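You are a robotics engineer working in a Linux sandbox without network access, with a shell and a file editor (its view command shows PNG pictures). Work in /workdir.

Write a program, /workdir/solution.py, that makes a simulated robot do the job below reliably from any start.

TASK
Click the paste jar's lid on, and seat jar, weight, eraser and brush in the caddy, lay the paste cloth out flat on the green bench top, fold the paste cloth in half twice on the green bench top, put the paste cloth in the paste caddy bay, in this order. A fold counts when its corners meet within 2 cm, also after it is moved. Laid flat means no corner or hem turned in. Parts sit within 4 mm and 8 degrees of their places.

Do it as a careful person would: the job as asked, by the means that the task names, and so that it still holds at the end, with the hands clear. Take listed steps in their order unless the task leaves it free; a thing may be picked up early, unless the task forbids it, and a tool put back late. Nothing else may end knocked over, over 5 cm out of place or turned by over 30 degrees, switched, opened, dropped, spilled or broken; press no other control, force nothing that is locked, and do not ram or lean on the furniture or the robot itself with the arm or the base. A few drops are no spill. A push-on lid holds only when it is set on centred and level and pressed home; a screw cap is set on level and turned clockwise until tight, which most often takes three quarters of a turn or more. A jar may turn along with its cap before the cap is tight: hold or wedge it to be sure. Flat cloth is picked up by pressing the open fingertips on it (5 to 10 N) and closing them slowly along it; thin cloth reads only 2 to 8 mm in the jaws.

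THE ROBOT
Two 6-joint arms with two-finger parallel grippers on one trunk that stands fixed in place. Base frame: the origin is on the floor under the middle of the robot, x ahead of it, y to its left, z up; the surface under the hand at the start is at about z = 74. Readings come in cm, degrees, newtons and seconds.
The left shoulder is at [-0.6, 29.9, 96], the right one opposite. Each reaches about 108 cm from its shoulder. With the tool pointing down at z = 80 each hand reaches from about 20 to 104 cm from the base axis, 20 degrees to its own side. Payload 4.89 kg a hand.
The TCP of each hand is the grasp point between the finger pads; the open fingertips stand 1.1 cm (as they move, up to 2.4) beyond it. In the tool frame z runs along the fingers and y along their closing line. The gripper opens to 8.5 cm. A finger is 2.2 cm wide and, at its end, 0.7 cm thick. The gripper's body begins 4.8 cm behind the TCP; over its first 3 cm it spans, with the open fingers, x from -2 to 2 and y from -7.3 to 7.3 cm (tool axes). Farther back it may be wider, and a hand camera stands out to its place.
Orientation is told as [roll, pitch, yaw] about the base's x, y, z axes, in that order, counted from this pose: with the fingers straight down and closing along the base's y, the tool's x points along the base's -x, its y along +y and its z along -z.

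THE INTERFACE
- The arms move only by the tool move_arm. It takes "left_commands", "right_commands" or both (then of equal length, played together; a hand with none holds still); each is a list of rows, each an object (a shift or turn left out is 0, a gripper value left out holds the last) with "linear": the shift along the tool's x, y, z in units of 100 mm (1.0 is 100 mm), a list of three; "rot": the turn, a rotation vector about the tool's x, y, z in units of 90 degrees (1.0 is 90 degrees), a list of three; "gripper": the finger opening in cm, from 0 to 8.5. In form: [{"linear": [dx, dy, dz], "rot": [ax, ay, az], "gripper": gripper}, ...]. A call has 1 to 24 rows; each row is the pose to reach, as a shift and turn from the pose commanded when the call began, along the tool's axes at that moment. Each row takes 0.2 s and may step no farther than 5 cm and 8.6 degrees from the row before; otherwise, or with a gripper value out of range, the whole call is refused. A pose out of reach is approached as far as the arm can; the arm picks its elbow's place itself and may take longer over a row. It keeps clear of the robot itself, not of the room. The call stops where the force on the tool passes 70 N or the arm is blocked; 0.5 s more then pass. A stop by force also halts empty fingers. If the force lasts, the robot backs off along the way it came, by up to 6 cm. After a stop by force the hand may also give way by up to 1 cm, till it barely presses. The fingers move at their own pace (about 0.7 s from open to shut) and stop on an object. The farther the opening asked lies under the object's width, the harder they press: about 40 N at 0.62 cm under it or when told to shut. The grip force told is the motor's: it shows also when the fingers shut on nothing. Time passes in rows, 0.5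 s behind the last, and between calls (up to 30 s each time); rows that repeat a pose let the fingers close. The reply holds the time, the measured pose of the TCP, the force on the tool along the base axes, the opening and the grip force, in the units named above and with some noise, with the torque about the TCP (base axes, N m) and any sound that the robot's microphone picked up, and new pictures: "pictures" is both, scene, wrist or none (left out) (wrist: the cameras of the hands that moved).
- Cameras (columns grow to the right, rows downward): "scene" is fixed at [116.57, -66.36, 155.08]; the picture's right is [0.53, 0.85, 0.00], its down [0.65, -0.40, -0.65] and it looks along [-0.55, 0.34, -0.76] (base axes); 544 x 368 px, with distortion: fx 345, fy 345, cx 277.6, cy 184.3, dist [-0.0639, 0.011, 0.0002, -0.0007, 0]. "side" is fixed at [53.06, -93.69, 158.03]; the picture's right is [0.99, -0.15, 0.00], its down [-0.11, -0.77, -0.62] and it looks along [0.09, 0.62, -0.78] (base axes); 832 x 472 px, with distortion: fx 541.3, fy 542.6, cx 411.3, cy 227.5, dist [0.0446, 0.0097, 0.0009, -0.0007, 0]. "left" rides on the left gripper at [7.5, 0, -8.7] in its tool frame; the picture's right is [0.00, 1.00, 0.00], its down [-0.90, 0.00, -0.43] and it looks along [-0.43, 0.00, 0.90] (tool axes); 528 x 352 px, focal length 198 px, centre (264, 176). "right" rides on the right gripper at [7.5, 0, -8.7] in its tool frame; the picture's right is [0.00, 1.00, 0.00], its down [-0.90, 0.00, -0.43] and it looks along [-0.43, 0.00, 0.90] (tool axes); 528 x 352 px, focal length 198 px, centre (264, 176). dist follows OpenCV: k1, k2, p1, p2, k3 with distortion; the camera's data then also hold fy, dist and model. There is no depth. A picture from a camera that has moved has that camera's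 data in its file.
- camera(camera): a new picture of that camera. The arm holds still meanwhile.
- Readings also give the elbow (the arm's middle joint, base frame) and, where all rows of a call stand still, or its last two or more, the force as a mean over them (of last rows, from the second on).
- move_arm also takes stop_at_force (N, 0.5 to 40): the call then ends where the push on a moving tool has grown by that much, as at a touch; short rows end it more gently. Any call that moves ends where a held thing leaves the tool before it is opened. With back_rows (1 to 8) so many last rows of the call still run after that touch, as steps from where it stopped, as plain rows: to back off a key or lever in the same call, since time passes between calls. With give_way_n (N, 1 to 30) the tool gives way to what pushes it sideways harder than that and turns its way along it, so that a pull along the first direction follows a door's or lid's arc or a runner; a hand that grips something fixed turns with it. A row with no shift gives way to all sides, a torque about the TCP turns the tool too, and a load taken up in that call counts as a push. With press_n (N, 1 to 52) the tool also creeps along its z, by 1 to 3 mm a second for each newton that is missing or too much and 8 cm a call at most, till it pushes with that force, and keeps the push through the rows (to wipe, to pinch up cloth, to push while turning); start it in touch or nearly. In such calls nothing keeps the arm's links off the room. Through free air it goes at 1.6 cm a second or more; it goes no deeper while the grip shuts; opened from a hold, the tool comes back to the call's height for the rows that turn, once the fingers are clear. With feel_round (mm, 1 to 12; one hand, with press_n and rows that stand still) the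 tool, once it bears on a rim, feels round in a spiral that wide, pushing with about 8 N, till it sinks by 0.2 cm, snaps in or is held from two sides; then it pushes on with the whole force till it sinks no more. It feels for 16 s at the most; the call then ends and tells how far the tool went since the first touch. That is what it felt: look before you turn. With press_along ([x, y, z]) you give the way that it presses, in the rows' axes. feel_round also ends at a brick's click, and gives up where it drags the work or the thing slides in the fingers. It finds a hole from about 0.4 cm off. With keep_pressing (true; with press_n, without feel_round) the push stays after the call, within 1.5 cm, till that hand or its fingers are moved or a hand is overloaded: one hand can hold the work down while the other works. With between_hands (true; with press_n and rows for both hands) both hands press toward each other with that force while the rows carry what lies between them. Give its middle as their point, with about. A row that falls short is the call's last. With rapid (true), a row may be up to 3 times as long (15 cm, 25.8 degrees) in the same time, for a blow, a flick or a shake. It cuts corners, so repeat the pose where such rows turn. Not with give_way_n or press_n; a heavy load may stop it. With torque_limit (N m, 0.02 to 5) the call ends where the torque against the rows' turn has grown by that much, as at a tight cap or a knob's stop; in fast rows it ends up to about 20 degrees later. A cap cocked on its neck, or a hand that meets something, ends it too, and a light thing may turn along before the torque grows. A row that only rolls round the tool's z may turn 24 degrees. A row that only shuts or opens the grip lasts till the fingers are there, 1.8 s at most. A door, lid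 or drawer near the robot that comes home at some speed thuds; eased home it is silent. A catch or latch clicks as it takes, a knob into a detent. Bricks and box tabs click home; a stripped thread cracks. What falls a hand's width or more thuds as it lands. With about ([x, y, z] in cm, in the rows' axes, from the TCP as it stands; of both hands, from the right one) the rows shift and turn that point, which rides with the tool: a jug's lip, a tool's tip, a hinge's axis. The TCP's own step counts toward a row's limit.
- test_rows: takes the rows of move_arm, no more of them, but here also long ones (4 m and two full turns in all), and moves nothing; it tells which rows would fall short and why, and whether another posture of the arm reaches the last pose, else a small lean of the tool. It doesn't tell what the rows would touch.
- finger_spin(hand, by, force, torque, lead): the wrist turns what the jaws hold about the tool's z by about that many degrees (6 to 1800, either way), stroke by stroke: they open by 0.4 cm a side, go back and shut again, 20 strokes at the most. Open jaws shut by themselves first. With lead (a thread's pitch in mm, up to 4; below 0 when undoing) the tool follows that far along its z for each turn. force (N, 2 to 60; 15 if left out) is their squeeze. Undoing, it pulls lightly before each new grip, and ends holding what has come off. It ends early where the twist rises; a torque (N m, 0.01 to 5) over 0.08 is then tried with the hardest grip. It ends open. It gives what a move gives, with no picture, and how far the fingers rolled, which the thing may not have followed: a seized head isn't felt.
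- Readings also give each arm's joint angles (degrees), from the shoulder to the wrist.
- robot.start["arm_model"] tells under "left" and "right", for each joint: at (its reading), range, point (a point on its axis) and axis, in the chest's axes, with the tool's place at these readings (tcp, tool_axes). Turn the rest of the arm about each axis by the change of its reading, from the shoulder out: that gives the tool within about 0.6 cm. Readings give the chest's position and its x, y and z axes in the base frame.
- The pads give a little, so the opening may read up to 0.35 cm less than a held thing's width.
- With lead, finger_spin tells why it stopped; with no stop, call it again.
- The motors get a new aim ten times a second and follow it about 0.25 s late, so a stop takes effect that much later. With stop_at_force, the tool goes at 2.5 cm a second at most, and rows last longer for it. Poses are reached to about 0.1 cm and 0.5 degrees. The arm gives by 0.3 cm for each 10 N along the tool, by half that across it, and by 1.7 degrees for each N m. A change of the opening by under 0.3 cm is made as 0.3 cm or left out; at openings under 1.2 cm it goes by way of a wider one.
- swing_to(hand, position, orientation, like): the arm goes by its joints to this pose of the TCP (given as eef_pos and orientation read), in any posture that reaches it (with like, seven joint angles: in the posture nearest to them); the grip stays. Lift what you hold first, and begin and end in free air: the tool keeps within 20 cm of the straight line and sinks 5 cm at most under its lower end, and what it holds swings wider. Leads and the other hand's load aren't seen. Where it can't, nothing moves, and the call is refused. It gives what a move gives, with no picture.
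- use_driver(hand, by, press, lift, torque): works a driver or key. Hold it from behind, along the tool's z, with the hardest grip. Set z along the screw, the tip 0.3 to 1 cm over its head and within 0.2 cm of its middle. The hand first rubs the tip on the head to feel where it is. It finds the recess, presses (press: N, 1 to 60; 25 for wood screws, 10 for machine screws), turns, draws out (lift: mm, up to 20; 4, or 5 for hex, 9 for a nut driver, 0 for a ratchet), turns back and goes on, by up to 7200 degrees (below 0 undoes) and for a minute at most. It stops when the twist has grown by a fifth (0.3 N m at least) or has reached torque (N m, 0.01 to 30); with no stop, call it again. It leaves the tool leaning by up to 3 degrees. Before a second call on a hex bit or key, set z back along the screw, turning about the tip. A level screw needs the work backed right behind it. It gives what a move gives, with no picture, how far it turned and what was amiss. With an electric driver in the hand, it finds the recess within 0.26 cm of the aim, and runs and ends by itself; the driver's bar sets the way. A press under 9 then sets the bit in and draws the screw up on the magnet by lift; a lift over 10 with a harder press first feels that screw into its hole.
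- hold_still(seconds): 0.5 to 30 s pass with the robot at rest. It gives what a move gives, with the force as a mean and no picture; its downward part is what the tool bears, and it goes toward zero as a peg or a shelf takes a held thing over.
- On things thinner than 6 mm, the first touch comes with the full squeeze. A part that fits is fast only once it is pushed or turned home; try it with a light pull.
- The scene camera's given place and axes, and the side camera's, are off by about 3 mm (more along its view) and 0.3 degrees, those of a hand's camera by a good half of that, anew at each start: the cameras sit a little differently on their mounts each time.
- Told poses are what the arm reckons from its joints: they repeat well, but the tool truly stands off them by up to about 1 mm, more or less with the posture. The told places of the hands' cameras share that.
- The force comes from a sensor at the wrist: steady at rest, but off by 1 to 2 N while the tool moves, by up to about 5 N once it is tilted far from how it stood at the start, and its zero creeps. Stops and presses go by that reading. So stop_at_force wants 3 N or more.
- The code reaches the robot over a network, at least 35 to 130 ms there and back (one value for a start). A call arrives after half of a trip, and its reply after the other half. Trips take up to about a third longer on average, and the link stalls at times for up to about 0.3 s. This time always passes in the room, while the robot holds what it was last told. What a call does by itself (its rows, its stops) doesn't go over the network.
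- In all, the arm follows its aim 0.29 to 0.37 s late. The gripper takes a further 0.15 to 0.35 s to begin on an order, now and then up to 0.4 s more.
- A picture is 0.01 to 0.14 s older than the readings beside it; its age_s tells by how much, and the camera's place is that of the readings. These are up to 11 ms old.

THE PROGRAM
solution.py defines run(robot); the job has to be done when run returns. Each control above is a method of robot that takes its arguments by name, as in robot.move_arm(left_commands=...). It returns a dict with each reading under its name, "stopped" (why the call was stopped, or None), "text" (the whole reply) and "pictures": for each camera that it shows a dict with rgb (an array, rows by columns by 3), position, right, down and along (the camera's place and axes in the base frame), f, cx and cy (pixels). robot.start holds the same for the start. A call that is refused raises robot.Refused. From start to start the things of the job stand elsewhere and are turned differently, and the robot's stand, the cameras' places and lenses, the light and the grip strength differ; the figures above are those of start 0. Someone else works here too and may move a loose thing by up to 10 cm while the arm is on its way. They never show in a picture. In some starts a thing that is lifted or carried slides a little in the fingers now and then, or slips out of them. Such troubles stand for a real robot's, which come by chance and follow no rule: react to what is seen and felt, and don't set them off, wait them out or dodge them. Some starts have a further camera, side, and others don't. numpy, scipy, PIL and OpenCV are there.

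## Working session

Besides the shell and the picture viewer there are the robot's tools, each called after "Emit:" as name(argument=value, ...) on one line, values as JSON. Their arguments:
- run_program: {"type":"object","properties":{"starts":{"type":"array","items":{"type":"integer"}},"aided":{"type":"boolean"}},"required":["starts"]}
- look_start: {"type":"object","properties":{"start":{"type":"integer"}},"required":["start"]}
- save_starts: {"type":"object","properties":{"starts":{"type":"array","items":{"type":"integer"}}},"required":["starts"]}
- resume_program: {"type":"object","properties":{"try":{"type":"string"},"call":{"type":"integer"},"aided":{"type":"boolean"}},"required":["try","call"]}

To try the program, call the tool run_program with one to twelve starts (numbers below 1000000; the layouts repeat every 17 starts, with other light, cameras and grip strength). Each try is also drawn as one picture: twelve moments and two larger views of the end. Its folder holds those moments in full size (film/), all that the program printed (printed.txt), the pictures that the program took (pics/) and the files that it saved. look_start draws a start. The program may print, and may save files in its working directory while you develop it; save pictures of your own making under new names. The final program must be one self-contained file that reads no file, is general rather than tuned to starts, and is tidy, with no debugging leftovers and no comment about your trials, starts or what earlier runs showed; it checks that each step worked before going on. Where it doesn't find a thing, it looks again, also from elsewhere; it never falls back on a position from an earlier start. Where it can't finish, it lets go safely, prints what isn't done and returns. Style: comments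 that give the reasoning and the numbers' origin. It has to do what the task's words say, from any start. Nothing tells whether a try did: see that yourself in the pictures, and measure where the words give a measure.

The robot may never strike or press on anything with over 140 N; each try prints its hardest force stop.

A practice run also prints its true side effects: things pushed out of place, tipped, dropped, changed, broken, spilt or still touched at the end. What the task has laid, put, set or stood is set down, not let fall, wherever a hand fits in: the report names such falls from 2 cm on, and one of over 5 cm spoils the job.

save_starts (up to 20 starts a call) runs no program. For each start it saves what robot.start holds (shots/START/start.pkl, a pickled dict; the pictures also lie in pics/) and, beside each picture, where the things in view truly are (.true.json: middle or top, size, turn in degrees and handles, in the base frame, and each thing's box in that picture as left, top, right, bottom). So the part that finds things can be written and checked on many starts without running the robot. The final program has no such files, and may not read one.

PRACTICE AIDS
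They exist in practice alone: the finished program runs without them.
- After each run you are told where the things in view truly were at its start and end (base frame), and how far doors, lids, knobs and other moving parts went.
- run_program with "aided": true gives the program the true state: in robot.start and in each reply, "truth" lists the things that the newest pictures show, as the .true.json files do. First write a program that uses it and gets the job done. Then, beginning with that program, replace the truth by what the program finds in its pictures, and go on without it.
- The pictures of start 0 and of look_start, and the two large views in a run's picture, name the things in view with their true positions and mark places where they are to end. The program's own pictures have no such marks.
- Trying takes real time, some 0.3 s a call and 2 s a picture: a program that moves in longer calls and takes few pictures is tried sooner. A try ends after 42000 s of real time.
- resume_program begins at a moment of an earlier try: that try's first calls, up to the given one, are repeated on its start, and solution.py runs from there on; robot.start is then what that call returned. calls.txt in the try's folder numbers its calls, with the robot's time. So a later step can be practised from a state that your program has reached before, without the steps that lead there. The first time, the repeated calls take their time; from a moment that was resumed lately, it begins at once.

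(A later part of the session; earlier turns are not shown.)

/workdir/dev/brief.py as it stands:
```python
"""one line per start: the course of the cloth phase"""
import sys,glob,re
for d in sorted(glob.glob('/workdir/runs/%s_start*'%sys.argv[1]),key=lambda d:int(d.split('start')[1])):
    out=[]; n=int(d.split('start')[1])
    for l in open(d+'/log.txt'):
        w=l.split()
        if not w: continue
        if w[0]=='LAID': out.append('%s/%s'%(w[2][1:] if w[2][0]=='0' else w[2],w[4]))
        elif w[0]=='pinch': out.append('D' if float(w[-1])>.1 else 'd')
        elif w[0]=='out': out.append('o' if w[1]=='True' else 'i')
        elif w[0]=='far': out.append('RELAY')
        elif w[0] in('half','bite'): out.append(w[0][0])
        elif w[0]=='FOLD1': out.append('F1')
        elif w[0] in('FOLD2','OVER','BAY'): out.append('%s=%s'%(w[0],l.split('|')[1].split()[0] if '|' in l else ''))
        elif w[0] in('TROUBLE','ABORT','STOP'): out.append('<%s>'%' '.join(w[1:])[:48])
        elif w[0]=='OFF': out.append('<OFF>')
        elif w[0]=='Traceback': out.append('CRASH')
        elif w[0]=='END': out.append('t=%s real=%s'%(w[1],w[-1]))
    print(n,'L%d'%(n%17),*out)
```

Emit:
run_program(starts=[304,317,215,325,309,209,211,213,204,302,314,218], aided=true)

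```text
start 304: the program ran to its end; ended at 803 s after 479 calls; force stops 0; side effects: paste cloth is still touched; picture: runs/026_start304/film.png
truly, at the start (base frame, cm): paste jar middle [66.3, 44.8, 76.4], turned -174.0 degrees; brass weight middle [78.0, 15.2, 76.1], turned -62.0 degrees; eraser middle [71.7, -2.8, 75.4], turned 136.0 degrees; paste brush middle [61.9, 27.6, 74.6], turned -2.0 degrees; jar lid middle [69.9, 22.4, 74.6], turned 123.0 degrees; paste cloth middle [91.8, 5.2, 75.8], its own corners [[84.5, 9.8, 74.8], [80.9, -1.9, 74.1], [96.3, -4.4, 75.3], [100.3, 7.9, 74.5]], 46% lying open; green bench top top [98.0, -9.0, 74.0], turned -90.0 degrees; paste caddy bay top [90.0, 40.1, 74.8], turned -90.0 degrees; second right window handle middle [63.6, 67.8, 117.7], turned to 0.0 degrees (shut 0.0, open 90.0); paste caddy middle [90.0, 35.0, 75.7], turned -90.0 degrees
truly, at the end (base frame, cm): paste jar middle [96.8, 26.2, 77.2], turned 161.0 degrees; brass weight middle [82.9, 26.1, 76.9], turned -88.0 degrees; eraser middle [89.8, 26.1, 76.2], turned 90.0 degrees; paste brush middle [90.0, 21.0, 76.8], turned -90.0 degrees; jar lid middle [96.8, 26.2, 79.5], turned 100.0 degrees; paste cloth middle [75.4, -22.6, 74.6], its own corners [[67.8, -27.9, 74.6], [81.8, -24.5, 76.2], [77.0, -35.1, 74.3], [62.1, -14.6, 74.1]], 42% lying open; green bench top top [98.0, -9.0, 74.0], turned -90.0 degrees; paste caddy bay top [90.0, 40.1, 74.8], turned -90.0 degrees; type spacer middle [89.7, -21.8, 75.8], turned -90.0 degrees; letter m block middle [89.7, -17.0, 76.0], turned -90.0 degrees; letter e block middle [94.5, -21.8, 76.0], turned -90.0 degrees; letter k block middle [89.7, -12.2, 76.0], turned -90.0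 degrees; letter r block middle [94.5, -17.0, 76.0], turned -90.0 degrees; type board middle [94.5, -17.0, 74.6], turned -90.0 degrees; letter o block middle [94.5, -12.2, 76.0], turned -90.0 degrees; letter t block middle [99.3, -21.8, 76.0], turned -90.0 degrees
truly, parts that move: second right window handle turns from 0 (shut) to 90 (open) degrees: 0 at the start, 0 to 0 on the way, 0 at the end

start 317: the program ran to its end; ended at 438 s after 332 calls; force stops 0; side effects: none; picture: runs/026_start317/film.png
truly, at the start (base frame, cm): paste jar middle [78.1, 46.5, 76.4], turned 8.0 degrees; brass weight middle [77.4, 13.6, 76.1], turned -84.0 degrees; eraser middle [78.0, 54.3, 75.4], turned 62.0 degrees; paste brush middle [72.6, 29.0, 74.6], turned 178.0 degrees; jar lid middle [79.2, 28.6, 74.6], turned -168.0 degrees; paste cloth middle [97.9, 9.7, 75.9], its own corners [[92.8, 16.7, 74.5], [91.2, 1.0, 74.5], [97.6, 1.7, 77.3], [104.6, 14.0, 74.1]], 37% lying open; green bench top top [103.0, -4.0, 74.0], turned -90.0 degrees; paste caddy bay top [95.0, 45.1, 74.8], turned -90.0 degrees; second right window handle middle [68.6, 72.8, 117.7], turned to 0.0 degrees (shut 0.0, open 90.0)
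truly, at the end (base frame, cm): paste jar middle [101.9, 31.2, 77.2], turned -44.0 degrees; brass weight middle [87.8, 31.1, 76.9], turned -77.0 degrees; eraser middle [94.8, 31.1, 76.2], turned 90.0 degrees; paste brush middle [95.1, 26.0, 76.8], turned -91.0 degrees; jar lid middle [101.9, 31.2, 79.5], turned 144.0 degrees; paste cloth middle [76.6, -6.3, 74.9], its own corners [[79.4, 5.3, 74.6], [81.4, -16.8, 74.7], [68.6, -10.5, 74.8], [62.1, -2.4, 74.0]], 57% lying open; green bench top top [103.0, -4.0, 74.0], turned -90.0 degrees; paste caddy bay top [95.0, 45.1, 74.8], turned -90.0 degrees; letter k block middle [94.7, -7.2, 76.0], turned -90.0 degrees; letter m block middle [94.7, -12.0, 76.0], turned -90.0 degrees; type spacer middle [94.7, -16.8, 75.8], turned -90.0 degrees; letter o block middle [99.5, -7.2, 76.0], turned -90.0 degrees; letter r block middle [99.5, -12.0, 76.0], turned -90.0 degrees; type board middle [99.5, -12.0, 74.6], turned -90.0 degrees; drip tray middle [93.7, 11.2, 74.9], turned -90.0 degrees
truly, parts that move: second right window handle turns from 0 (shut) to 90 (open) degrees: 0 at the start, 0 to 0 on the way, 0 at the end
Stopped, as the cloth does not slide as it should. Not done: lay the cloth out, fold it twice and put it in the bay.

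start 215: the program ran to its end; ended at 802 s after 514 calls; force stops 0; side effects: none; picture: runs/026_start215/film.png
truly, at the start (base frame, cm): paste jar middle [78.1, 46.5, 76.4], turned 8.0 degrees; brass weight middle [77.4, 13.6, 76.1], turned -84.0 degrees; eraser middle [78.0, 54.3, 75.4], turned 62.0 degrees; paste brush middle [72.6, 29.0, 74.6], turned 178.0 degrees; jar lid middle [79.2, 28.6, 74.6], turned -168.0 degrees; paste cloth middle [97.9, 9.7, 75.9], its own corners [[92.8, 16.7, 74.5], [91.2, 1.0, 74.5], [97.6, 1.7, 77.3], [104.6, 14.0, 74.1]], 37% lying open; green bench top top [103.0, -4.0, 74.0], turned -90.0 degrees; paste caddy bay top [95.0, 45.1, 74.8], turned -90.0 degrees; second right window handle middle [68.6, 72.8, 117.7], turned to 0.0 degrees (shut 0.0, open 90.0)
truly, at the end (base frame, cm): paste jar middle [101.7, 31.1, 77.2], turned -44.0 degrees; brass weight middle [87.7, 31.1, 76.9], turned -77.0 degrees; eraser middle [94.8, 31.3, 76.2], turned 90.0 degrees; paste brush middle [95.0, 26.0, 76.8], turned -90.0 degrees; jar lid middle [101.7, 31.1, 79.5], turned 145.0 degrees; paste cloth middle [69.9, -16.2, 73.2], its own corners [[61.3, -28.6, 67.8], [62.2, -4.2, 67.6], [81.3, -3.0, 74.1], [81.5, -28.5, 74.8]], 78% lying open; green bench top top [103.0, -4.0, 74.0], turned -90.0 degrees; paste caddy bay top [95.0, 45.1, 74.8], turned -90.0 degrees; letter k block middle [94.7, -7.2, 76.0], turned -90.0 degrees; letter m block middle [94.7, -12.0, 76.0], turned -90.0 degrees; type spacer middle [94.7, -16.8, 75.8], turned -90.0 degrees; type chase middle [96.5, -32.4, 75.5], turned -90.0 degrees; drip tray middle [93.7, 11.2, 74.9], turned -90.0 degrees
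truly, parts that move: second right window handle turns from 0 (shut) to 90 (open) degrees: 0 at the start, 0 to 0 on the way, 0 at the end

start 325: the program ran to its end; ended at 801 s after 636 calls; force stops 0; side effects: none; picture: runs/026_start325/film.png
truly, at the start (base frame, cm): paste jar middle [70.4, 33.2, 76.4], turned 74.0 degrees; brass weight middle [73.6, 20.4, 76.1], turned -116.0 degrees; eraser middle [73.8, 8.6, 75.4], turned -140.0 degrees; paste brush middle [61.3, 33.9, 74.6], turned 166.0 degrees; jar lid middle [64.5, 14.3, 74.6], turned -54.0 degrees; paste cloth middle [93.3, 5.0, 76.0], its own corners [[87.9, 10.7, 74.5], [85.6, -3.8, 74.5], [96.3, -4.8, 76.4], [101.0, 9.2, 75.8]], 42% lying open; green bench top top [98.0, -9.0, 74.0], turned -90.0 degrees; paste caddy bay top [90.0, 40.1, 74.8], turned -90.0 degrees; second right window handle middle [63.6, 67.8, 117.7], turned to 0.0 degrees (shut 0.0, open 90.0)
truly, at the end (base frame, cm): paste jar middle [96.8, 26.1, 77.2], turned 63.0 degrees; brass weight middle [82.9, 26.0, 76.9], turned -128.0 degrees; eraser middle [89.6, 26.1, 76.2], turned -90.0 degrees; paste brush middle [89.9, 20.9, 76.8], turned -91.0 degrees; jar lid middle [96.8, 26.1, 79.5], turned -59.0 degrees; paste cloth middle [69.6, -21.8, 74.2], its own corners [[82.4, -33.9, 74.1], [56.9, -34.8, 74.1], [56.7, -9.2, 74.1], [80.8, -10.4, 76.0]], 98% lying open; green bench top top [98.0, -9.0, 74.0], turned -90.0 degrees; paste caddy bay top [90.0, 40.0, 74.8], turned -90.0 degrees; type spacer middle [89.7, -21.8, 75.8], turned -90.0 degrees; type chase middle [91.5, -37.4, 75.5], turned -90.0 degrees; letter m block middle [89.7, -17.0, 76.0], turned -90.0 degrees; letter k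 block middle [89.7, -12.2, 76.0], turned -90.0 degrees; letter e block middle [89.7, -52.2, 76.0], turned -90.0 degrees; drip tray middle [90.5, 4.6, 74.9], turned -92.0 degrees; letter e block middle [94.5, -21.8, 76.0], turned -90.0 degrees
truly, parts that move: second right window handle turns from 0 (shut) to 90 (open) degrees: 0 at the start, 0 to 0 on the way, 0 at the end

start 309: the program ran to its end; ended at 804 s after 596 calls; force stops 0; side effects: none; picture: runs/026_start309/film.png
truly, at the start (base frame, cm): paste jar middle [69.4, 43.6, 76.4], turned 100.0 degrees; brass weight middle [69.9, -3.1, 76.1], turned 171.0 degrees; eraser middle [72.0, 3.1, 75.4], turned 69.0 degrees; paste brush middle [65.0, 25.6, 74.6], turned 170.0 degrees; jar lid middle [71.8, 15.3, 74.6], turned 179.0 degrees; paste cloth middle [93.0, 5.3, 76.0], its own corners [[87.6, 11.1, 74.5], [85.9, -3.8, 74.5], [92.6, -2.6, 76.9], [100.4, 8.8, 74.4]], 38% lying open; green bench top top [98.0, -9.0, 74.0], turned -90.0 degrees; paste caddy bay top [90.0, 40.1, 74.8], turned -90.0 degrees; second right window handle middle [63.6, 67.8, 117.7], turned to 0.0 degrees (shut 0.0, open 90.0); letter k block middle [89.7, -12.2, 76.0], turned -90.0 degrees; letter m block middle [89.7, -17.0, 76.0], turned -90.0 degrees; type spacer middle [89.7, -21.8, 75.8], turned -90.0 degrees
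truly, at the end (base frame, cm): paste jar middle [96.8, 26.1, 77.2], turned 75.0 degrees; brass weight middle [82.9, 26.1, 76.9], turned -126.0 degrees; eraser middle [89.8, 26.1, 76.2], turned 90.0 degrees; paste brush middle [90.1, 21.1, 76.8], turned -90.0 degrees; jar lid middle [96.8, 26.1, 79.5], turned 171.0 degrees; paste cloth middle [69.2, -20.8, 74.1], its own corners [[56.2, -33.4, 73.6], [81.4, -33.7, 75.2], [82.0, -8.1, 74.1], [56.5, -8.2, 73.7]], 100% lying open; green bench top top [98.0, -9.0, 74.0], turned -90.0 degrees; paste caddy bay top [90.0, 40.1, 74.8], turned -90.0 degrees; letter k block middle [89.7, -12.2, 76.0], turned -90.0 degrees; letter m block middle [89.7, -17.0, 76.0], turned -90.0 degrees; type spacer middle [89.7, -21.8, 75.8], turned -90.0 degrees; drip tray middle [88.8, 5.3, 74.9], turned -97.0 degrees; type chase middle [91.5, -37.4, 75.5], turned -90.0 degrees; letter o block middle [94.5, -12.2, 76.0], turned -90.0 degrees; letter e block middle [89.7, -52.2, 76.0], turned -90.0 degrees; letter r block middle [94.5, -17.0, 76.0], turned -90.0 degrees
truly, parts that move: second right window handle turns from 0 (shut) to 90 (open) degrees: 0 at the start, 0 to 0 on the way, 0 at the end

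start 209: the program ran to its end; ended at 795 s after 531 calls; force stops 0; side effects: paste cloth on the floor; picture: runs/026_start209/film.png
truly, at the start (base frame, cm): paste jar middle [82.8, -20.5, 76.4], turned -27.0 degrees; brass weight middle [46.5, -51.9, 76.1], turned -118.0 degrees; eraser middle [73.4, -31.2, 75.4], turned 64.0 degrees; paste brush middle [53.0, -44.8, 74.6], turned -109.0 degrees; jar lid middle [64.7, -33.3, 74.6], turned 21.0 degrees; paste cloth middle [65.6, -65.4, 76.1], its own corners [[66.6, -57.0, 74.5], [54.5, -67.4, 74.5], [59.8, -71.1, 76.5], [73.8, -68.3, 75.8]], 35% lying open; green bench top top [59.4, -79.2, 74.0], turned -135.0 degrees; paste caddy bay top [88.5, -38.8, 74.8], turned -135.0 degrees; second right window handle middle [89.4, -0.5, 117.7], turned to 0.0 degrees (shut 0.0, open 90.0); letter k block middle [51.3, -75.6, 76.0], turned -135.0 degrees; letter m block middle [47.9, -79.0, 76.0], turned -135.0 degrees; letter o block middle [54.7, -79.0, 76.0], turned -135.0 degrees; type spacer middle [44.5, -82.4, 75.8], turned -135.0 degrees; drip tray middle [64.8, -63.5, 74.9], turned -139.0 degrees; letter r block middle [51.3, -82.4, 76.0], turned -135.0 degrees; type board middle [51.3, -82.4, 74.6], turned -135.0 degrees
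truly, at the end (base frame, cm): paste jar middle [83.4, -53.5, 77.2], turned -35.0 degrees; brass weight middle [73.5, -43.6, 76.9], turned -89.0 degrees; eraser middle [78.4, -48.5, 76.2], turned 45.0 degrees; paste brush middle [75.1, -52.5, 76.8], turned -135.0 degrees; jar lid middle [83.4, -53.5, 79.5], turned 27.0 degrees; paste cloth middle [37.5, -39.0, 1.4], its own corners [[50.0, -33.9, 0.8], [33.0, -32.2, 1.6], [42.0, -50.5, 0.4], [31.9, -37.3, 3.0]], 29% lying open; green bench top top [59.4, -79.2, 74.0], turned -135.0 degrees; paste caddy bay top [88.5, -38.8, 74.8], turned -135.0 degrees; drip tray middle [64.8, -63.5, 74.9], turned -139.0 degrees; letter o block middle [54.7, -79.0, 76.0], turned -135.0 degrees; letter k block middle [51.3, -75.6, 76.0], turned -135.0 degrees; letter r block middle [51.3, -82.4, 76.0], turned -135.0 degrees; letter m block middle [47.9, -79.0, 76.0], turned -135.0 degrees; type board middle [51.3, -82.4, 74.6], turned -135.0 degrees; letter e block middle [47.9, -85.8, 76.0], turned -135.0 degrees; letter t block middle [51.3, -89.2, 76.0], turned -135.0 degrees
truly, parts that move: second right window handle turns from 0 (shut) to 90 (open) degrees: 0 at the start, 0 to 0 on the way, 0 at the end
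Stopped, as the cloth was not found. Not done: lay the cloth out, fold it twice and put it in the bay.

start 211: the program ran to its end; ended at 801 s after 433 calls; force stops 0; side effects: rinse tray was pushed out of place; picture: runs/026_start211/film.png
truly, at the start (base frame, cm): paste jar middle [85.5, -9.5, 76.4], turned -24.0 degrees; brass weight middle [73.1, -29.3, 76.1], turned -139.0 degrees; eraser middle [59.8, -43.3, 75.4], turned -147.0 degrees; paste brush middle [64.1, -25.0, 74.6], turned -32.0 degrees; jar lid middle [68.6, -38.6, 74.6], turned -93.0 degrees; paste cloth middle [73.7, -52.9, 75.7], its own corners [[69.2, -49.0, 75.4], [63.6, -46.4, 77.8], [74.8, -67.5, 74.5], [84.7, -55.4, 74.5]], 47% lying open; green bench top top [70.0, -68.6, 74.0], turned -135.0 degrees; paste caddy bay top [99.1, -28.2, 74.8], turned -135.0 degrees; letter k block middle [61.9, -65.0, 76.0], turned -135.0 degrees; letter m block middle [58.5, -68.4, 76.0], turned -135.0 degrees; type spacer middle [55.1, -71.8, 75.8], turned -135.0 degrees; letter o block middle [65.3, -68.4, 76.0], turned -135.0 degrees; letter r block middle [61.9, -71.8, 76.0], turned -135.0 degrees; letter e block middle [58.5, -75.2, 76.0], turned -135.0 degrees; type board middle [61.9, -71.8, 74.6], turned -135.0 degrees; letter t block middle [61.9, -78.6, 76.0], turned -135.0 degrees
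truly, at the end (base frame, cm): paste jar middle [94.2, -42.5, 77.2], turned -42.0 degrees; brass weight middle [84.2, -32.6, 76.9], turned -133.0 degrees; eraser middle [89.0, -37.5, 76.2], turned -135.0 degrees; paste brush middle [85.7, -41.4, 76.8], turned -135.0 degrees; jar lid middle [94.2, -42.5, 79.5], turned -41.0 degrees; paste cloth middle [63.3, -39.3, 74.6], its own corners [[69.6, -46.4, 77.1], [62.1, -31.6, 75.3], [56.2, -24.3, 74.3], [53.7, -45.0, 74.1]], 45% lying open; green bench top top [70.0, -68.6, 74.0], turned -135.0 degrees; paste caddy bay top [99.1, -27.9, 74.8], turned -135.0 degrees; letter k block middle [61.9, -65.0, 76.0], turned -135.0 degrees; letter o block middle [65.3, -68.4, 76.0], turned -135.0 degrees; drip tray middle [80.1, -59.3, 74.9], turned -140.0 degrees; type board middle [61.9, -71.8, 74.6], turned -135.0 degrees; paste caddy middle [95.5, -31.5, 75.7], turned -135.0 degrees
truly, parts that move: second right window handle turns from 0 (shut) to 90 (open) degrees: 0 at the start, 0 to 0 on the way, 0 at the end

start 213: the program ran to its end; ended at 801 s after 540 calls; force stops 0; side effects: rinse tray was pushed out of place; picture: runs/026_start213/film.png
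truly, at the start (base frame, cm): paste jar middle [76.3, -28.4, 76.4], turned -100.0 degrees; brass weight middle [72.1, -13.9, 76.1], turned -80.0 degrees; eraser middle [61.6, -41.5, 75.4], turned -149.0 degrees; paste brush middle [68.0, -26.6, 74.6], turned -38.0 degrees; jar lid middle [50.8, -42.9, 74.6], turned -5.0 degrees; paste cloth middle [69.2, -62.0, 76.1], its own corners [[69.8, -54.3, 74.5], [58.3, -63.8, 74.5], [63.3, -65.2, 78.3], [76.5, -64.0, 74.1]], 35% lying open; green bench top top [62.9, -75.7, 74.0], turned -135.0 degrees; paste caddy bay top [92.0, -35.3, 74.8], turned -135.0 degrees; letter k block middle [54.8, -72.1, 76.0], turned -135.0 degrees; letter m block middle [51.4, -75.4, 76.0], turned -135.0 degrees; letter o block middle [58.2, -75.4, 76.0], turned -135.0 degrees; type spacer middle [48.0, -78.8, 75.8], turned -135.0 degrees; letter r block middle [54.8, -78.8, 76.0], turned -135.0 degrees; drip tray middle [66.2, -58.6, 74.9], turned -139.0 degrees; type board middle [54.8, -78.8, 74.6], turned -135.0 degrees; letter e block middle [51.4, -82.2, 76.0], turned -135.0 degrees
truly, at the end (base frame, cm): paste jar middle [87.0, -50.1, 77.2], turned -90.0 degrees; brass weight middle [77.1, -40.1, 76.9], turned -96.0 degrees; eraser middle [82.0, -45.0, 76.2], turned -135.0 degrees; paste brush middle [78.4, -48.7, 76.8], turned -135.0 degrees; jar lid middle [87.0, -50.1, 79.5], turned 31.0 degrees; paste cloth middle [51.9, -44.0, 74.4], its own corners [[46.8, -55.7, 74.3], [60.0, -45.0, 74.4], [49.5, -30.4, 75.4], [35.4, -44.3, 73.3]], 70% lying open; green bench top top [62.9, -75.7, 74.0], turned -135.0 degrees; paste caddy bay top [92.0, -35.3, 74.8], turned -135.0 degrees; letter k block middle [54.8, -72.1, 76.0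], turned -135.0 degrees; letter m block middle [51.4, -75.4, 76.0], turned -135.0 degrees; drip tray middle [73.5, -66.0, 74.9], turned -140.0 degrees; letter o block middle [58.2, -75.4, 76.0], turned -135.0 degrees; letter r block middle [54.8, -78.8, 76.0], turned -135.0 degrees; type spacer middle [48.0, -78.8, 75.8], turned -135.0 degrees; type board middle [54.8, -78.8, 74.6], turned -135.0 degrees; paste caddy middle [88.4, -38.9, 75.7], turned -135.0 degrees
truly, parts that move: second right window handle turns from 0 (shut) to 90 (open) degrees: 0 at the start, 0 to 0 on the way, 0 at the end

start 204: the program ran to its end; ended at 803 s after 641 calls; force stops 0; side effects: none; picture: runs/026_start204/film.png
truly, at the start (base frame, cm): paste jar middle [76.4, -13.6, 76.4], turned 132.0 degrees; brass weight middle [75.6, -24.3, 76.1], turned -46.0 degrees; eraser middle [51.8, -52.8, 75.4], turned -99.0 degrees; paste brush middle [63.8, -26.1, 74.6], turned 152.0 degrees; jar lid middle [72.1, -30.5, 74.6], turned 140.0 degrees; paste cloth middle [65.7, -66.0, 75.9], its own corners [[66.5, -56.8, 74.5], [54.5, -67.3, 74.5], [59.5, -71.2, 76.0], [73.5, -69.7, 74.1]], 38% lying open; green bench top top [59.4, -79.2, 74.0], turned -135.0 degrees; paste caddy bay top [88.5, -38.8, 74.8], turned -135.0 degrees; letter k block middle [51.3, -75.6, 76.0], turned -135.0 degrees; letter m block middle [47.9, -79.0, 76.0], turned -135.0 degrees; drip tray middle [62.7, -63.1, 74.9], turned -133.0 degrees; letter o block middle [54.7, -79.0, 76.0], turned -135.0 degrees; letter r block middle [51.3, -82.4, 76.0], turned -135.0 degrees; type spacer middle [44.5, -82.4, 75.8], turned -135.0 degrees; second right window handle middle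 [89.4, -0.5, 117.7], turned to 0.0 degrees (shut 0.0, open 90.0); type board middle [51.3, -82.4, 74.6], turned -135.0 degrees
truly, at the end (base frame, cm): paste jar middle [83.5, -53.6, 77.2], turned 109.0 degrees; brass weight middle [73.6, -43.6, 76.9], turned -48.0 degrees; eraser middle [78.4, -48.4, 76.2], turned -135.0 degrees; paste brush middle [75.1, -52.3, 76.8], turned -135.0 degrees; jar lid middle [83.5, -53.6, 79.5], turned 125.0 degrees; paste cloth middle [49.6, -48.8, 74.6], its own corners [[42.5, -56.8, 75.8], [33.3, -52.5, 74.1], [49.6, -32.9, 74.2], [59.6, -47.1, 77.1]], 68% lying open; green bench top top [59.4, -79.2, 74.0], turned -135.0 degrees; paste caddy bay top [88.5, -38.8, 74.8], turned -135.0 degrees; drip tray middle [62.6, -63.1, 74.9], turned -134.0 degrees; letter o block middle [54.7, -79.0, 76.0], turned -135.0 degrees; letter k block middle [51.3, -75.6, 76.0], turned -135.0 degrees; letter r block middle [51.3, -82.4, 76.0], turned -135.0 degrees; letter m block middle [47.9, -79.0, 76.0], turned -135.0 degrees; type board middle [51.3, -82.4, 74.6], turned -135.0 degrees; letter e block middle [47.9, -85.8, 76.0], turned -135.0 degrees; letter t block middle [51.3, -89.2, 76.0], turned -135.0 degrees
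truly, parts that move: second right window handle turns from 0 (shut) to 90 (open) degrees: 0 at the start, 0 to 0 on the way, 0 at the end

start 302: the program ran to its end; ended at 5 s after 9 calls; force stops 0; side effects: none; picture: runs/026_start302/film.png
truly, at the start (base frame, cm): paste jar middle [80.0, -23.2, 76.4], turned 95.0 degrees; brass weight middle [85.5, -15.2, 76.1], turned 151.0 degrees; eraser middle [62.9, -43.8, 75.4], turned 127.0 degrees; paste brush middle [63.9, -27.1, 74.6], turned -82.0 degrees; jar lid middle [53.7, -48.5, 74.6], turned 41.0 degrees; paste cloth middle [73.3, -58.7, 75.9], its own corners [[73.5, -51.1, 74.5], [61.7, -60.0, 74.5], [67.6, -64.3, 76.8], [81.4, -61.6, 74.5]], 39% lying open; green bench top top [66.5, -72.1, 74.0], turned -135.0 degrees; paste caddy bay top [95.5, -31.7, 74.8], turned -135.0 degrees; letter k block middle [58.3, -68.5, 76.0], turned -135.0 degrees; letter m block middle [54.9, -71.9, 76.0], turned -135.0 degrees; letter o block middle [61.7, -71.9, 76.0], turned -135.0 degrees; type spacer middle [51.5, -75.3, 75.8], turned -135.0 degrees; letter r block middle [58.3, -75.3, 76.0], turned -135.0 degrees; drip tray middle [71.3, -55.8, 74.9], turned -131.0 degrees; type board middle [58.3, -75.3, 74.6], turned -135.0 degrees; letter e block middle [54.9, -78.7, 76.0], turned -135.0 degrees
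truly, at the end (base frame, cm): paste jar middle [80.0, -23.2, 76.4], turned 95.0 degrees; brass weight middle [85.5, -15.2, 76.1], turned 151.0 degrees; eraser middle [62.9, -43.8, 75.4], turned 127.0 degrees; paste brush middle [63.9, -27.1, 74.6], turned -82.0 degrees; jar lid middle [53.7, -48.5, 74.6], turned 41.0 degrees; paste cloth middle [73.3, -58.7, 75.9], its own corners [[73.5, -51.1, 74.5], [61.7, -60.0, 74.5], [67.6, -64.3, 76.8], [81.4, -61.6, 74.5]], 39% lying open; green bench top top [66.5, -72.1, 74.0], turned -135.0 degrees; paste caddy bay top [95.5, -31.7, 74.8], turned -135.0 degrees; letter k block middle [58.3, -68.5, 76.0], turned -135.0 degrees; letter m block middle [54.9, -71.9, 76.0], turned -135.0 degrees; letter o block middle [61.7, -71.9, 76.0], turned -135.0 degrees; type spacer middle [51.5, -75.3, 75.8], turned -135.0 degrees; letter r block middle [58.3, -75.3, 76.0], turned -135.0 degrees; drip tray middle [71.3, -55.8, 74.9], turned -131.0 degrees; type board middle [58.3, -75.3, 74.6], turned -135.0 degrees; letter e block middle [54.9, -78.7, 76.0], turned -135.0 degrees
Stopped, as the caddy was not found. Not done: click the lid on; seat the jar; seat the weight; seat the eraser; seat the brush; lay the cloth out, fold it twice and put it in the bay; put the tray back.

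start 314: the program ran to its end; ended at 802 s after 551 calls; force stops 0; side effects: rinse tray was pushed out of place; paste cloth is still touched; picture: runs/026_start314/film.png
truly, at the start (base frame, cm): paste jar middle [87.0, -18.0, 76.4], turned -37.0 degrees; brass weight middle [75.4, -17.1, 76.1], turned 174.0 degrees; eraser middle [59.2, -37.0, 75.4], turned -107.0 degrees; paste brush middle [63.8, -23.7, 74.6], turned 113.0 degrees; jar lid middle [71.7, -29.1, 74.6], turned 7.0 degrees; paste cloth middle [73.4, -58.8, 75.9], its own corners [[73.5, -50.9, 74.5], [61.7, -60.0, 74.5], [67.9, -64.5, 76.8], [80.7, -62.1, 74.5]], 39% lying open; green bench top top [66.5, -72.1, 74.0], turned -135.0 degrees; paste caddy bay top [95.5, -31.7, 74.8], turned -135.0 degrees; letter k block middle [58.3, -68.5, 76.0], turned -135.0 degrees; letter m block middle [54.9, -71.9, 76.0], turned -135.0 degrees; type spacer middle [51.5, -75.3, 75.8], turned -135.0 degrees; letter o block middle [61.7, -71.9, 76.0], turned -135.0 degrees; letter r block middle [58.3, -75.3, 76.0], turned -135.0 degrees; letter e block middle [54.9, -78.7, 76.0], turned -135.0 degrees; type board middle [58.3, -75.3, 74.6], turned -135.0 degrees; drip tray middle [70.9, -56.0, 74.9], turned -130.0 degrees
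truly, at the end (base frame, cm): paste jar middle [90.6, -46.4, 77.2], turned -24.0 degrees; brass weight middle [80.6, -36.4, 76.9], turned 163.0 degrees; eraser middle [85.5, -41.3, 76.2], turned -135.0 degrees; paste brush middle [81.9, -45.1, 76.8], turned -135.0 degrees; jar lid middle [90.6, -46.4, 79.5], turned 37.0 degrees; paste cloth middle [61.5, -45.6, 74.8], its own corners [[51.2, -40.1, 76.8], [69.8, -50.8, 77.0], [58.2, -35.5, 74.1], [68.2, -52.5, 74.1]], 34% lying open; green bench top top [66.5, -72.1, 74.0], turned -135.0 degrees; paste caddy bay top [95.5, -31.7, 74.8], turned -135.0 degrees; letter k block middle [58.3, -68.5, 76.0], turned -135.0 degrees; letter m block middle [54.9, -71.9, 76.0], turned -135.0 degrees; letter o block middle [61.7, -71.9, 76.0], turned -135.0 degrees; drip tray middle [77.1, -62.4, 74.9], turned -130.0 degrees; letter r block middle [58.3, -75.3, 76.0], turned -135.0 degrees; type board middle [58.3, -75.3, 74.6], turned -135.0 degrees; type spacer middle [51.5, -75.3, 75.8], turned -135.0 degrees; letter e block middle [54.9, -78.7, 76.0], turned -135.0 degrees
truly, parts that move: second right window handle turns from 0 (shut) to 90 (open) degrees: 0 at the start, 0 to 0 on the way, 0 at the end

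start 218: the program ran to its end; ended at 735 s after 551 calls; force stops 0; side effects: none; picture: runs/026_start218/film.png
truly, at the start (base frame, cm): paste jar middle [58.2, -46.9, 76.4], turned -7.0 degrees; brass weight middle [62.4, -30.0, 76.1], turned 18.0 degrees; eraser middle [66.0, -37.4, 75.4], turned -73.0 degrees; paste brush middle [81.1, -20.5, 74.6], turned 120.0 degrees; jar lid middle [71.3, -19.4, 74.6], turned 39.0 degrees; paste cloth middle [64.8, -65.1, 76.0], its own corners [[61.7, -59.6, 74.5], [53.5, -66.4, 74.5], [59.9, -73.1, 74.5], [73.9, -66.6, 74.5]], 39% lying open; green bench top top [59.4, -79.2, 74.0], turned -135.0 degrees; paste caddy bay top [88.5, -38.8, 74.8], turned -135.0 degrees; letter k block middle [51.3, -75.6, 76.0], turned -135.0 degrees; letter m block middle [47.9, -79.0, 76.0], turned -135.0 degrees; second right window handle middle [89.4, -0.5, 117.7], turned to 0.0 degrees (shut 0.0, open 90.0); letter o block middle [54.7, -79.0, 76.0], turned -135.0 degrees; drip tray middle [64.0, -65.6, 74.9], turned -134.0 degrees; letter r block middle [51.3, -82.4, 76.0], turned -135.0 degrees; type spacer middle [44.5, -82.4, 75.8], turned -135.0 degrees; type board middle [51.3, -82.4, 74.6], turned -135.0 degrees
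truly, at the end (base frame, cm): paste jar middle [83.4, -53.6, 77.2], turned -2.0 degrees; brass weight middle [73.6, -43.6, 76.9], turned 17.0 degrees; eraser middle [78.4, -48.5, 76.2], turned 45.0 degrees; paste brush middle [75.1, -52.3, 76.8], turned -134.0 degrees; jar lid middle [83.4, -53.6, 79.5], turned 40.0 degrees; paste cloth middle [59.2, -34.6, 74.8], its own corners [[61.5, -27.3, 74.3], [60.5, -25.6, 74.1], [63.9, -27.3, 75.1], [63.2, -28.0, 74.6]], 26% lying open; green bench top top [59.4, -79.2, 74.0], turned -135.0 degrees; paste caddy bay top [88.5, -38.8, 74.8], turned -135.0 degrees; drip tray middle [64.0, -65.6, 74.9], turned -134.0 degrees; letter o block middle [54.7, -79.0, 76.0], turned -135.0 degrees; letter k block middle [51.3, -75.6, 76.0], turned -135.0 degrees; letter r block middle [51.3, -82.4, 76.0], turned -135.0 degrees; letter m block middle [47.9, -79.0, 76.0], turned -135.0 degrees; type board middle [51.3, -82.4, 74.6], turned -135.0 degrees; letter t block middle [51.3, -89.2, 76.0], turned -135.0 degrees; letter e block middle [47.9, -85.8, 76.0], turned -135.0 degrees
truly, parts that move: second right window handle turns from 0 (shut) to 90 (open) degrees: 0 at the start, 0 to 0 on the way, 0 at the end
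Stopped, as the second fold is out of true. Not done: lay the cloth out, fold it twice and put it in the bay.
```

```bash
cd /workdir; python3 dev/brief.py 026
```

```text
204 L0 .39/8.7 D .88/3.1 i o b RELAY .86/2.4 1.06/0.3 1.06/0.2 o b h F1 o b FOLD2=4.5 <the second fold is out of true> .29/9.6 D .32/12.4 D .51/8.6 D .71/10.6 i o i o i i <the cloth does not slide as it should> .74/10.6 o i i i i i <the cloth does not slide as it should> .76/10.2 i i i i i i <the cloth does not slide as it should> CRASH CRASH t=802.6 real=4888
209 L5 .37/9.3 D .84/6.1 i i o b RELAY .85/2.3 1.06/0.1 1.06/0.2 o b h F1 o b FOLD2=3.3 <the second fold is out of true> .29/9.5 D .36/10.3 D .39/8.4 D .42/9.5 D .65/12.5 i o b RELAY <the cloth was not found> <the cloth was not found> <the cloth was not found> <the cloth was not found> t=793.7 real=4785
211 L7 <the jar did not go into its place> .50/11.2 D .46/10.3 D .36/13.5 D .55/9.3 D .40/11.6 D .43/7.8 D .52/6.7 .52/6.6 .52/6.5 D .48/7.4 D .50/11.4 D .63/7.0 D .43/11.3 D .48/13.3 D .49/7.7 D .68/12.3 D .50/15.2 D .41/10.5 D .50/15.8 D .36/12.5 D .32/10.3 D .47/12.8 CRASH CRASH t=801.1 real=5433
213 L9 <the weight was missed> .36/9.0 D 1.00/4.0 i o i o b RELAY .87/2.2 1.06/0.2 1.07/-0.1 o b h F1 o b FOLD2=6.7 <the second fold is out of true> .30/10.7 D .32/9.5 D .31/11.3 D .26/10.3 D .50/7.2 d .52/6.6 D .48/6.9 D .47/8.0 D .57/11.9 D .78/3.4 i CRASH CRASH t=801.1 real=5237
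215 L11 <the lid was missed> .26/9.6 D .88/3.4 i i o b RELAY .86/3.7 1.08/0.3 1.08/0.8 o b h h h h h h <the lower half does not lie straight> .60/6.1 D .47/10.8 D .60/12.0 D .46/11.0 D .41/9.6 D .35/13.5 D .62/9.8 D .74/4.9 i o b RELAY .76/3.7 .96/2.9 .97/2.6 o i o b RELAY CRASH t=802.1 real=4455
218 L14 <the eraser was missed> .40/10.5 D .66/11.6 i i i o i o <the cloth does not slide as it should> .68/12.8 i i <the cloth does not slide as it should> .73/10.0 i i i i i i <the cloth does not slide as it should> .76/10.2 i o b RELAY .87/2.4 1.07/-0.1 1.07/-0.1 o b h F1 o b FOLD2=3.9 <the second fold is out of true> <the second fold is out of true> t=733.7 real=4164
302 L13 <the caddy was not found> t=0.0 real=32
304 L15 .29/9.8 D .26/9.6 d .35/10.3 D .17/12.0 D .36/12.3 D .36/9.2 D .19/10.5 D .28/9.5 D .25/11.8 D .25/11.0 D .27/9.9 d .17/12.9 D .08/13.8 D .36/8.8 D .30/10.0 D .24/13.5 D .35/10.3 D .33/10.8 D .39/10.6 D .33/10.1 D .38/8.5 D .41/10.0 CRASH t=802.6 real=5757
309 L3 .30/10.4 D .60/5.3 D .66/11.7 i o b RELAY .94/5.5 .87/2.7 1.09/0.9 1.07/0.1 o b RELAY .87/2.5 1.11/1.4 1.13/2.4 1.17/3.2 i o b RELAY .89/2.4 1.10/1.0 1.12/1.7 1.24/4.0 i o b RELAY 1.11/2.5 .98/5.6 .88/2.1 1.10/0.6 o b RELAY .90/3.4 1.09/0.8 1.08/-0.1 1.08/1.2 o b RELAY 1.03/3.8 .99/4.5 .89/2.0 1.08/-0.2 o CRASH t=803.6 real=3764
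314 L8 <the brush was not found> .43/7.8 D .74/4.2 i o b RELAY .85/2.4 1.05/0.2 1.06/0.3 o b h F1 o b FOLD2=4.0 <the second fold is out of true> .31/9.5 D .48/10.4 D .58/7.2 D .48/13.8 D .50/10.2 D .50/11.3 D .35/12.2 D .36/11.7 CRASH CRASH t=801.6 real=5117
317 L11 .30/8.6 D .73/8.8 o i <the cloth does not slide as it should> .67/11.7 o i i o i i <the cloth does not slide as it should> .71/11.4 i <the cloth does not slide as it should> .72/11.9 o i i i i <the cloth does not slide as it should> <the cloth does not slide as it should> t=437.9 real=1837
325 L2 .45/8.8 D .79/5.1 i o b RELAY .86/2.4 1.07/0.3 1.12/1.7 o b RELAY .86/2.3 1.07/0.4 1.07/0.4 o b h F1 o b FOLD2=4.7 <the second fold is out of true> .30/9.9 D .37/10.2 D .56/6.6 D .61/9.8 D .84/5.2 i i o b RELAY .84/3.3 1.06/0.7 1.06/0.6 o CRASH t=801.2 real=4952
```

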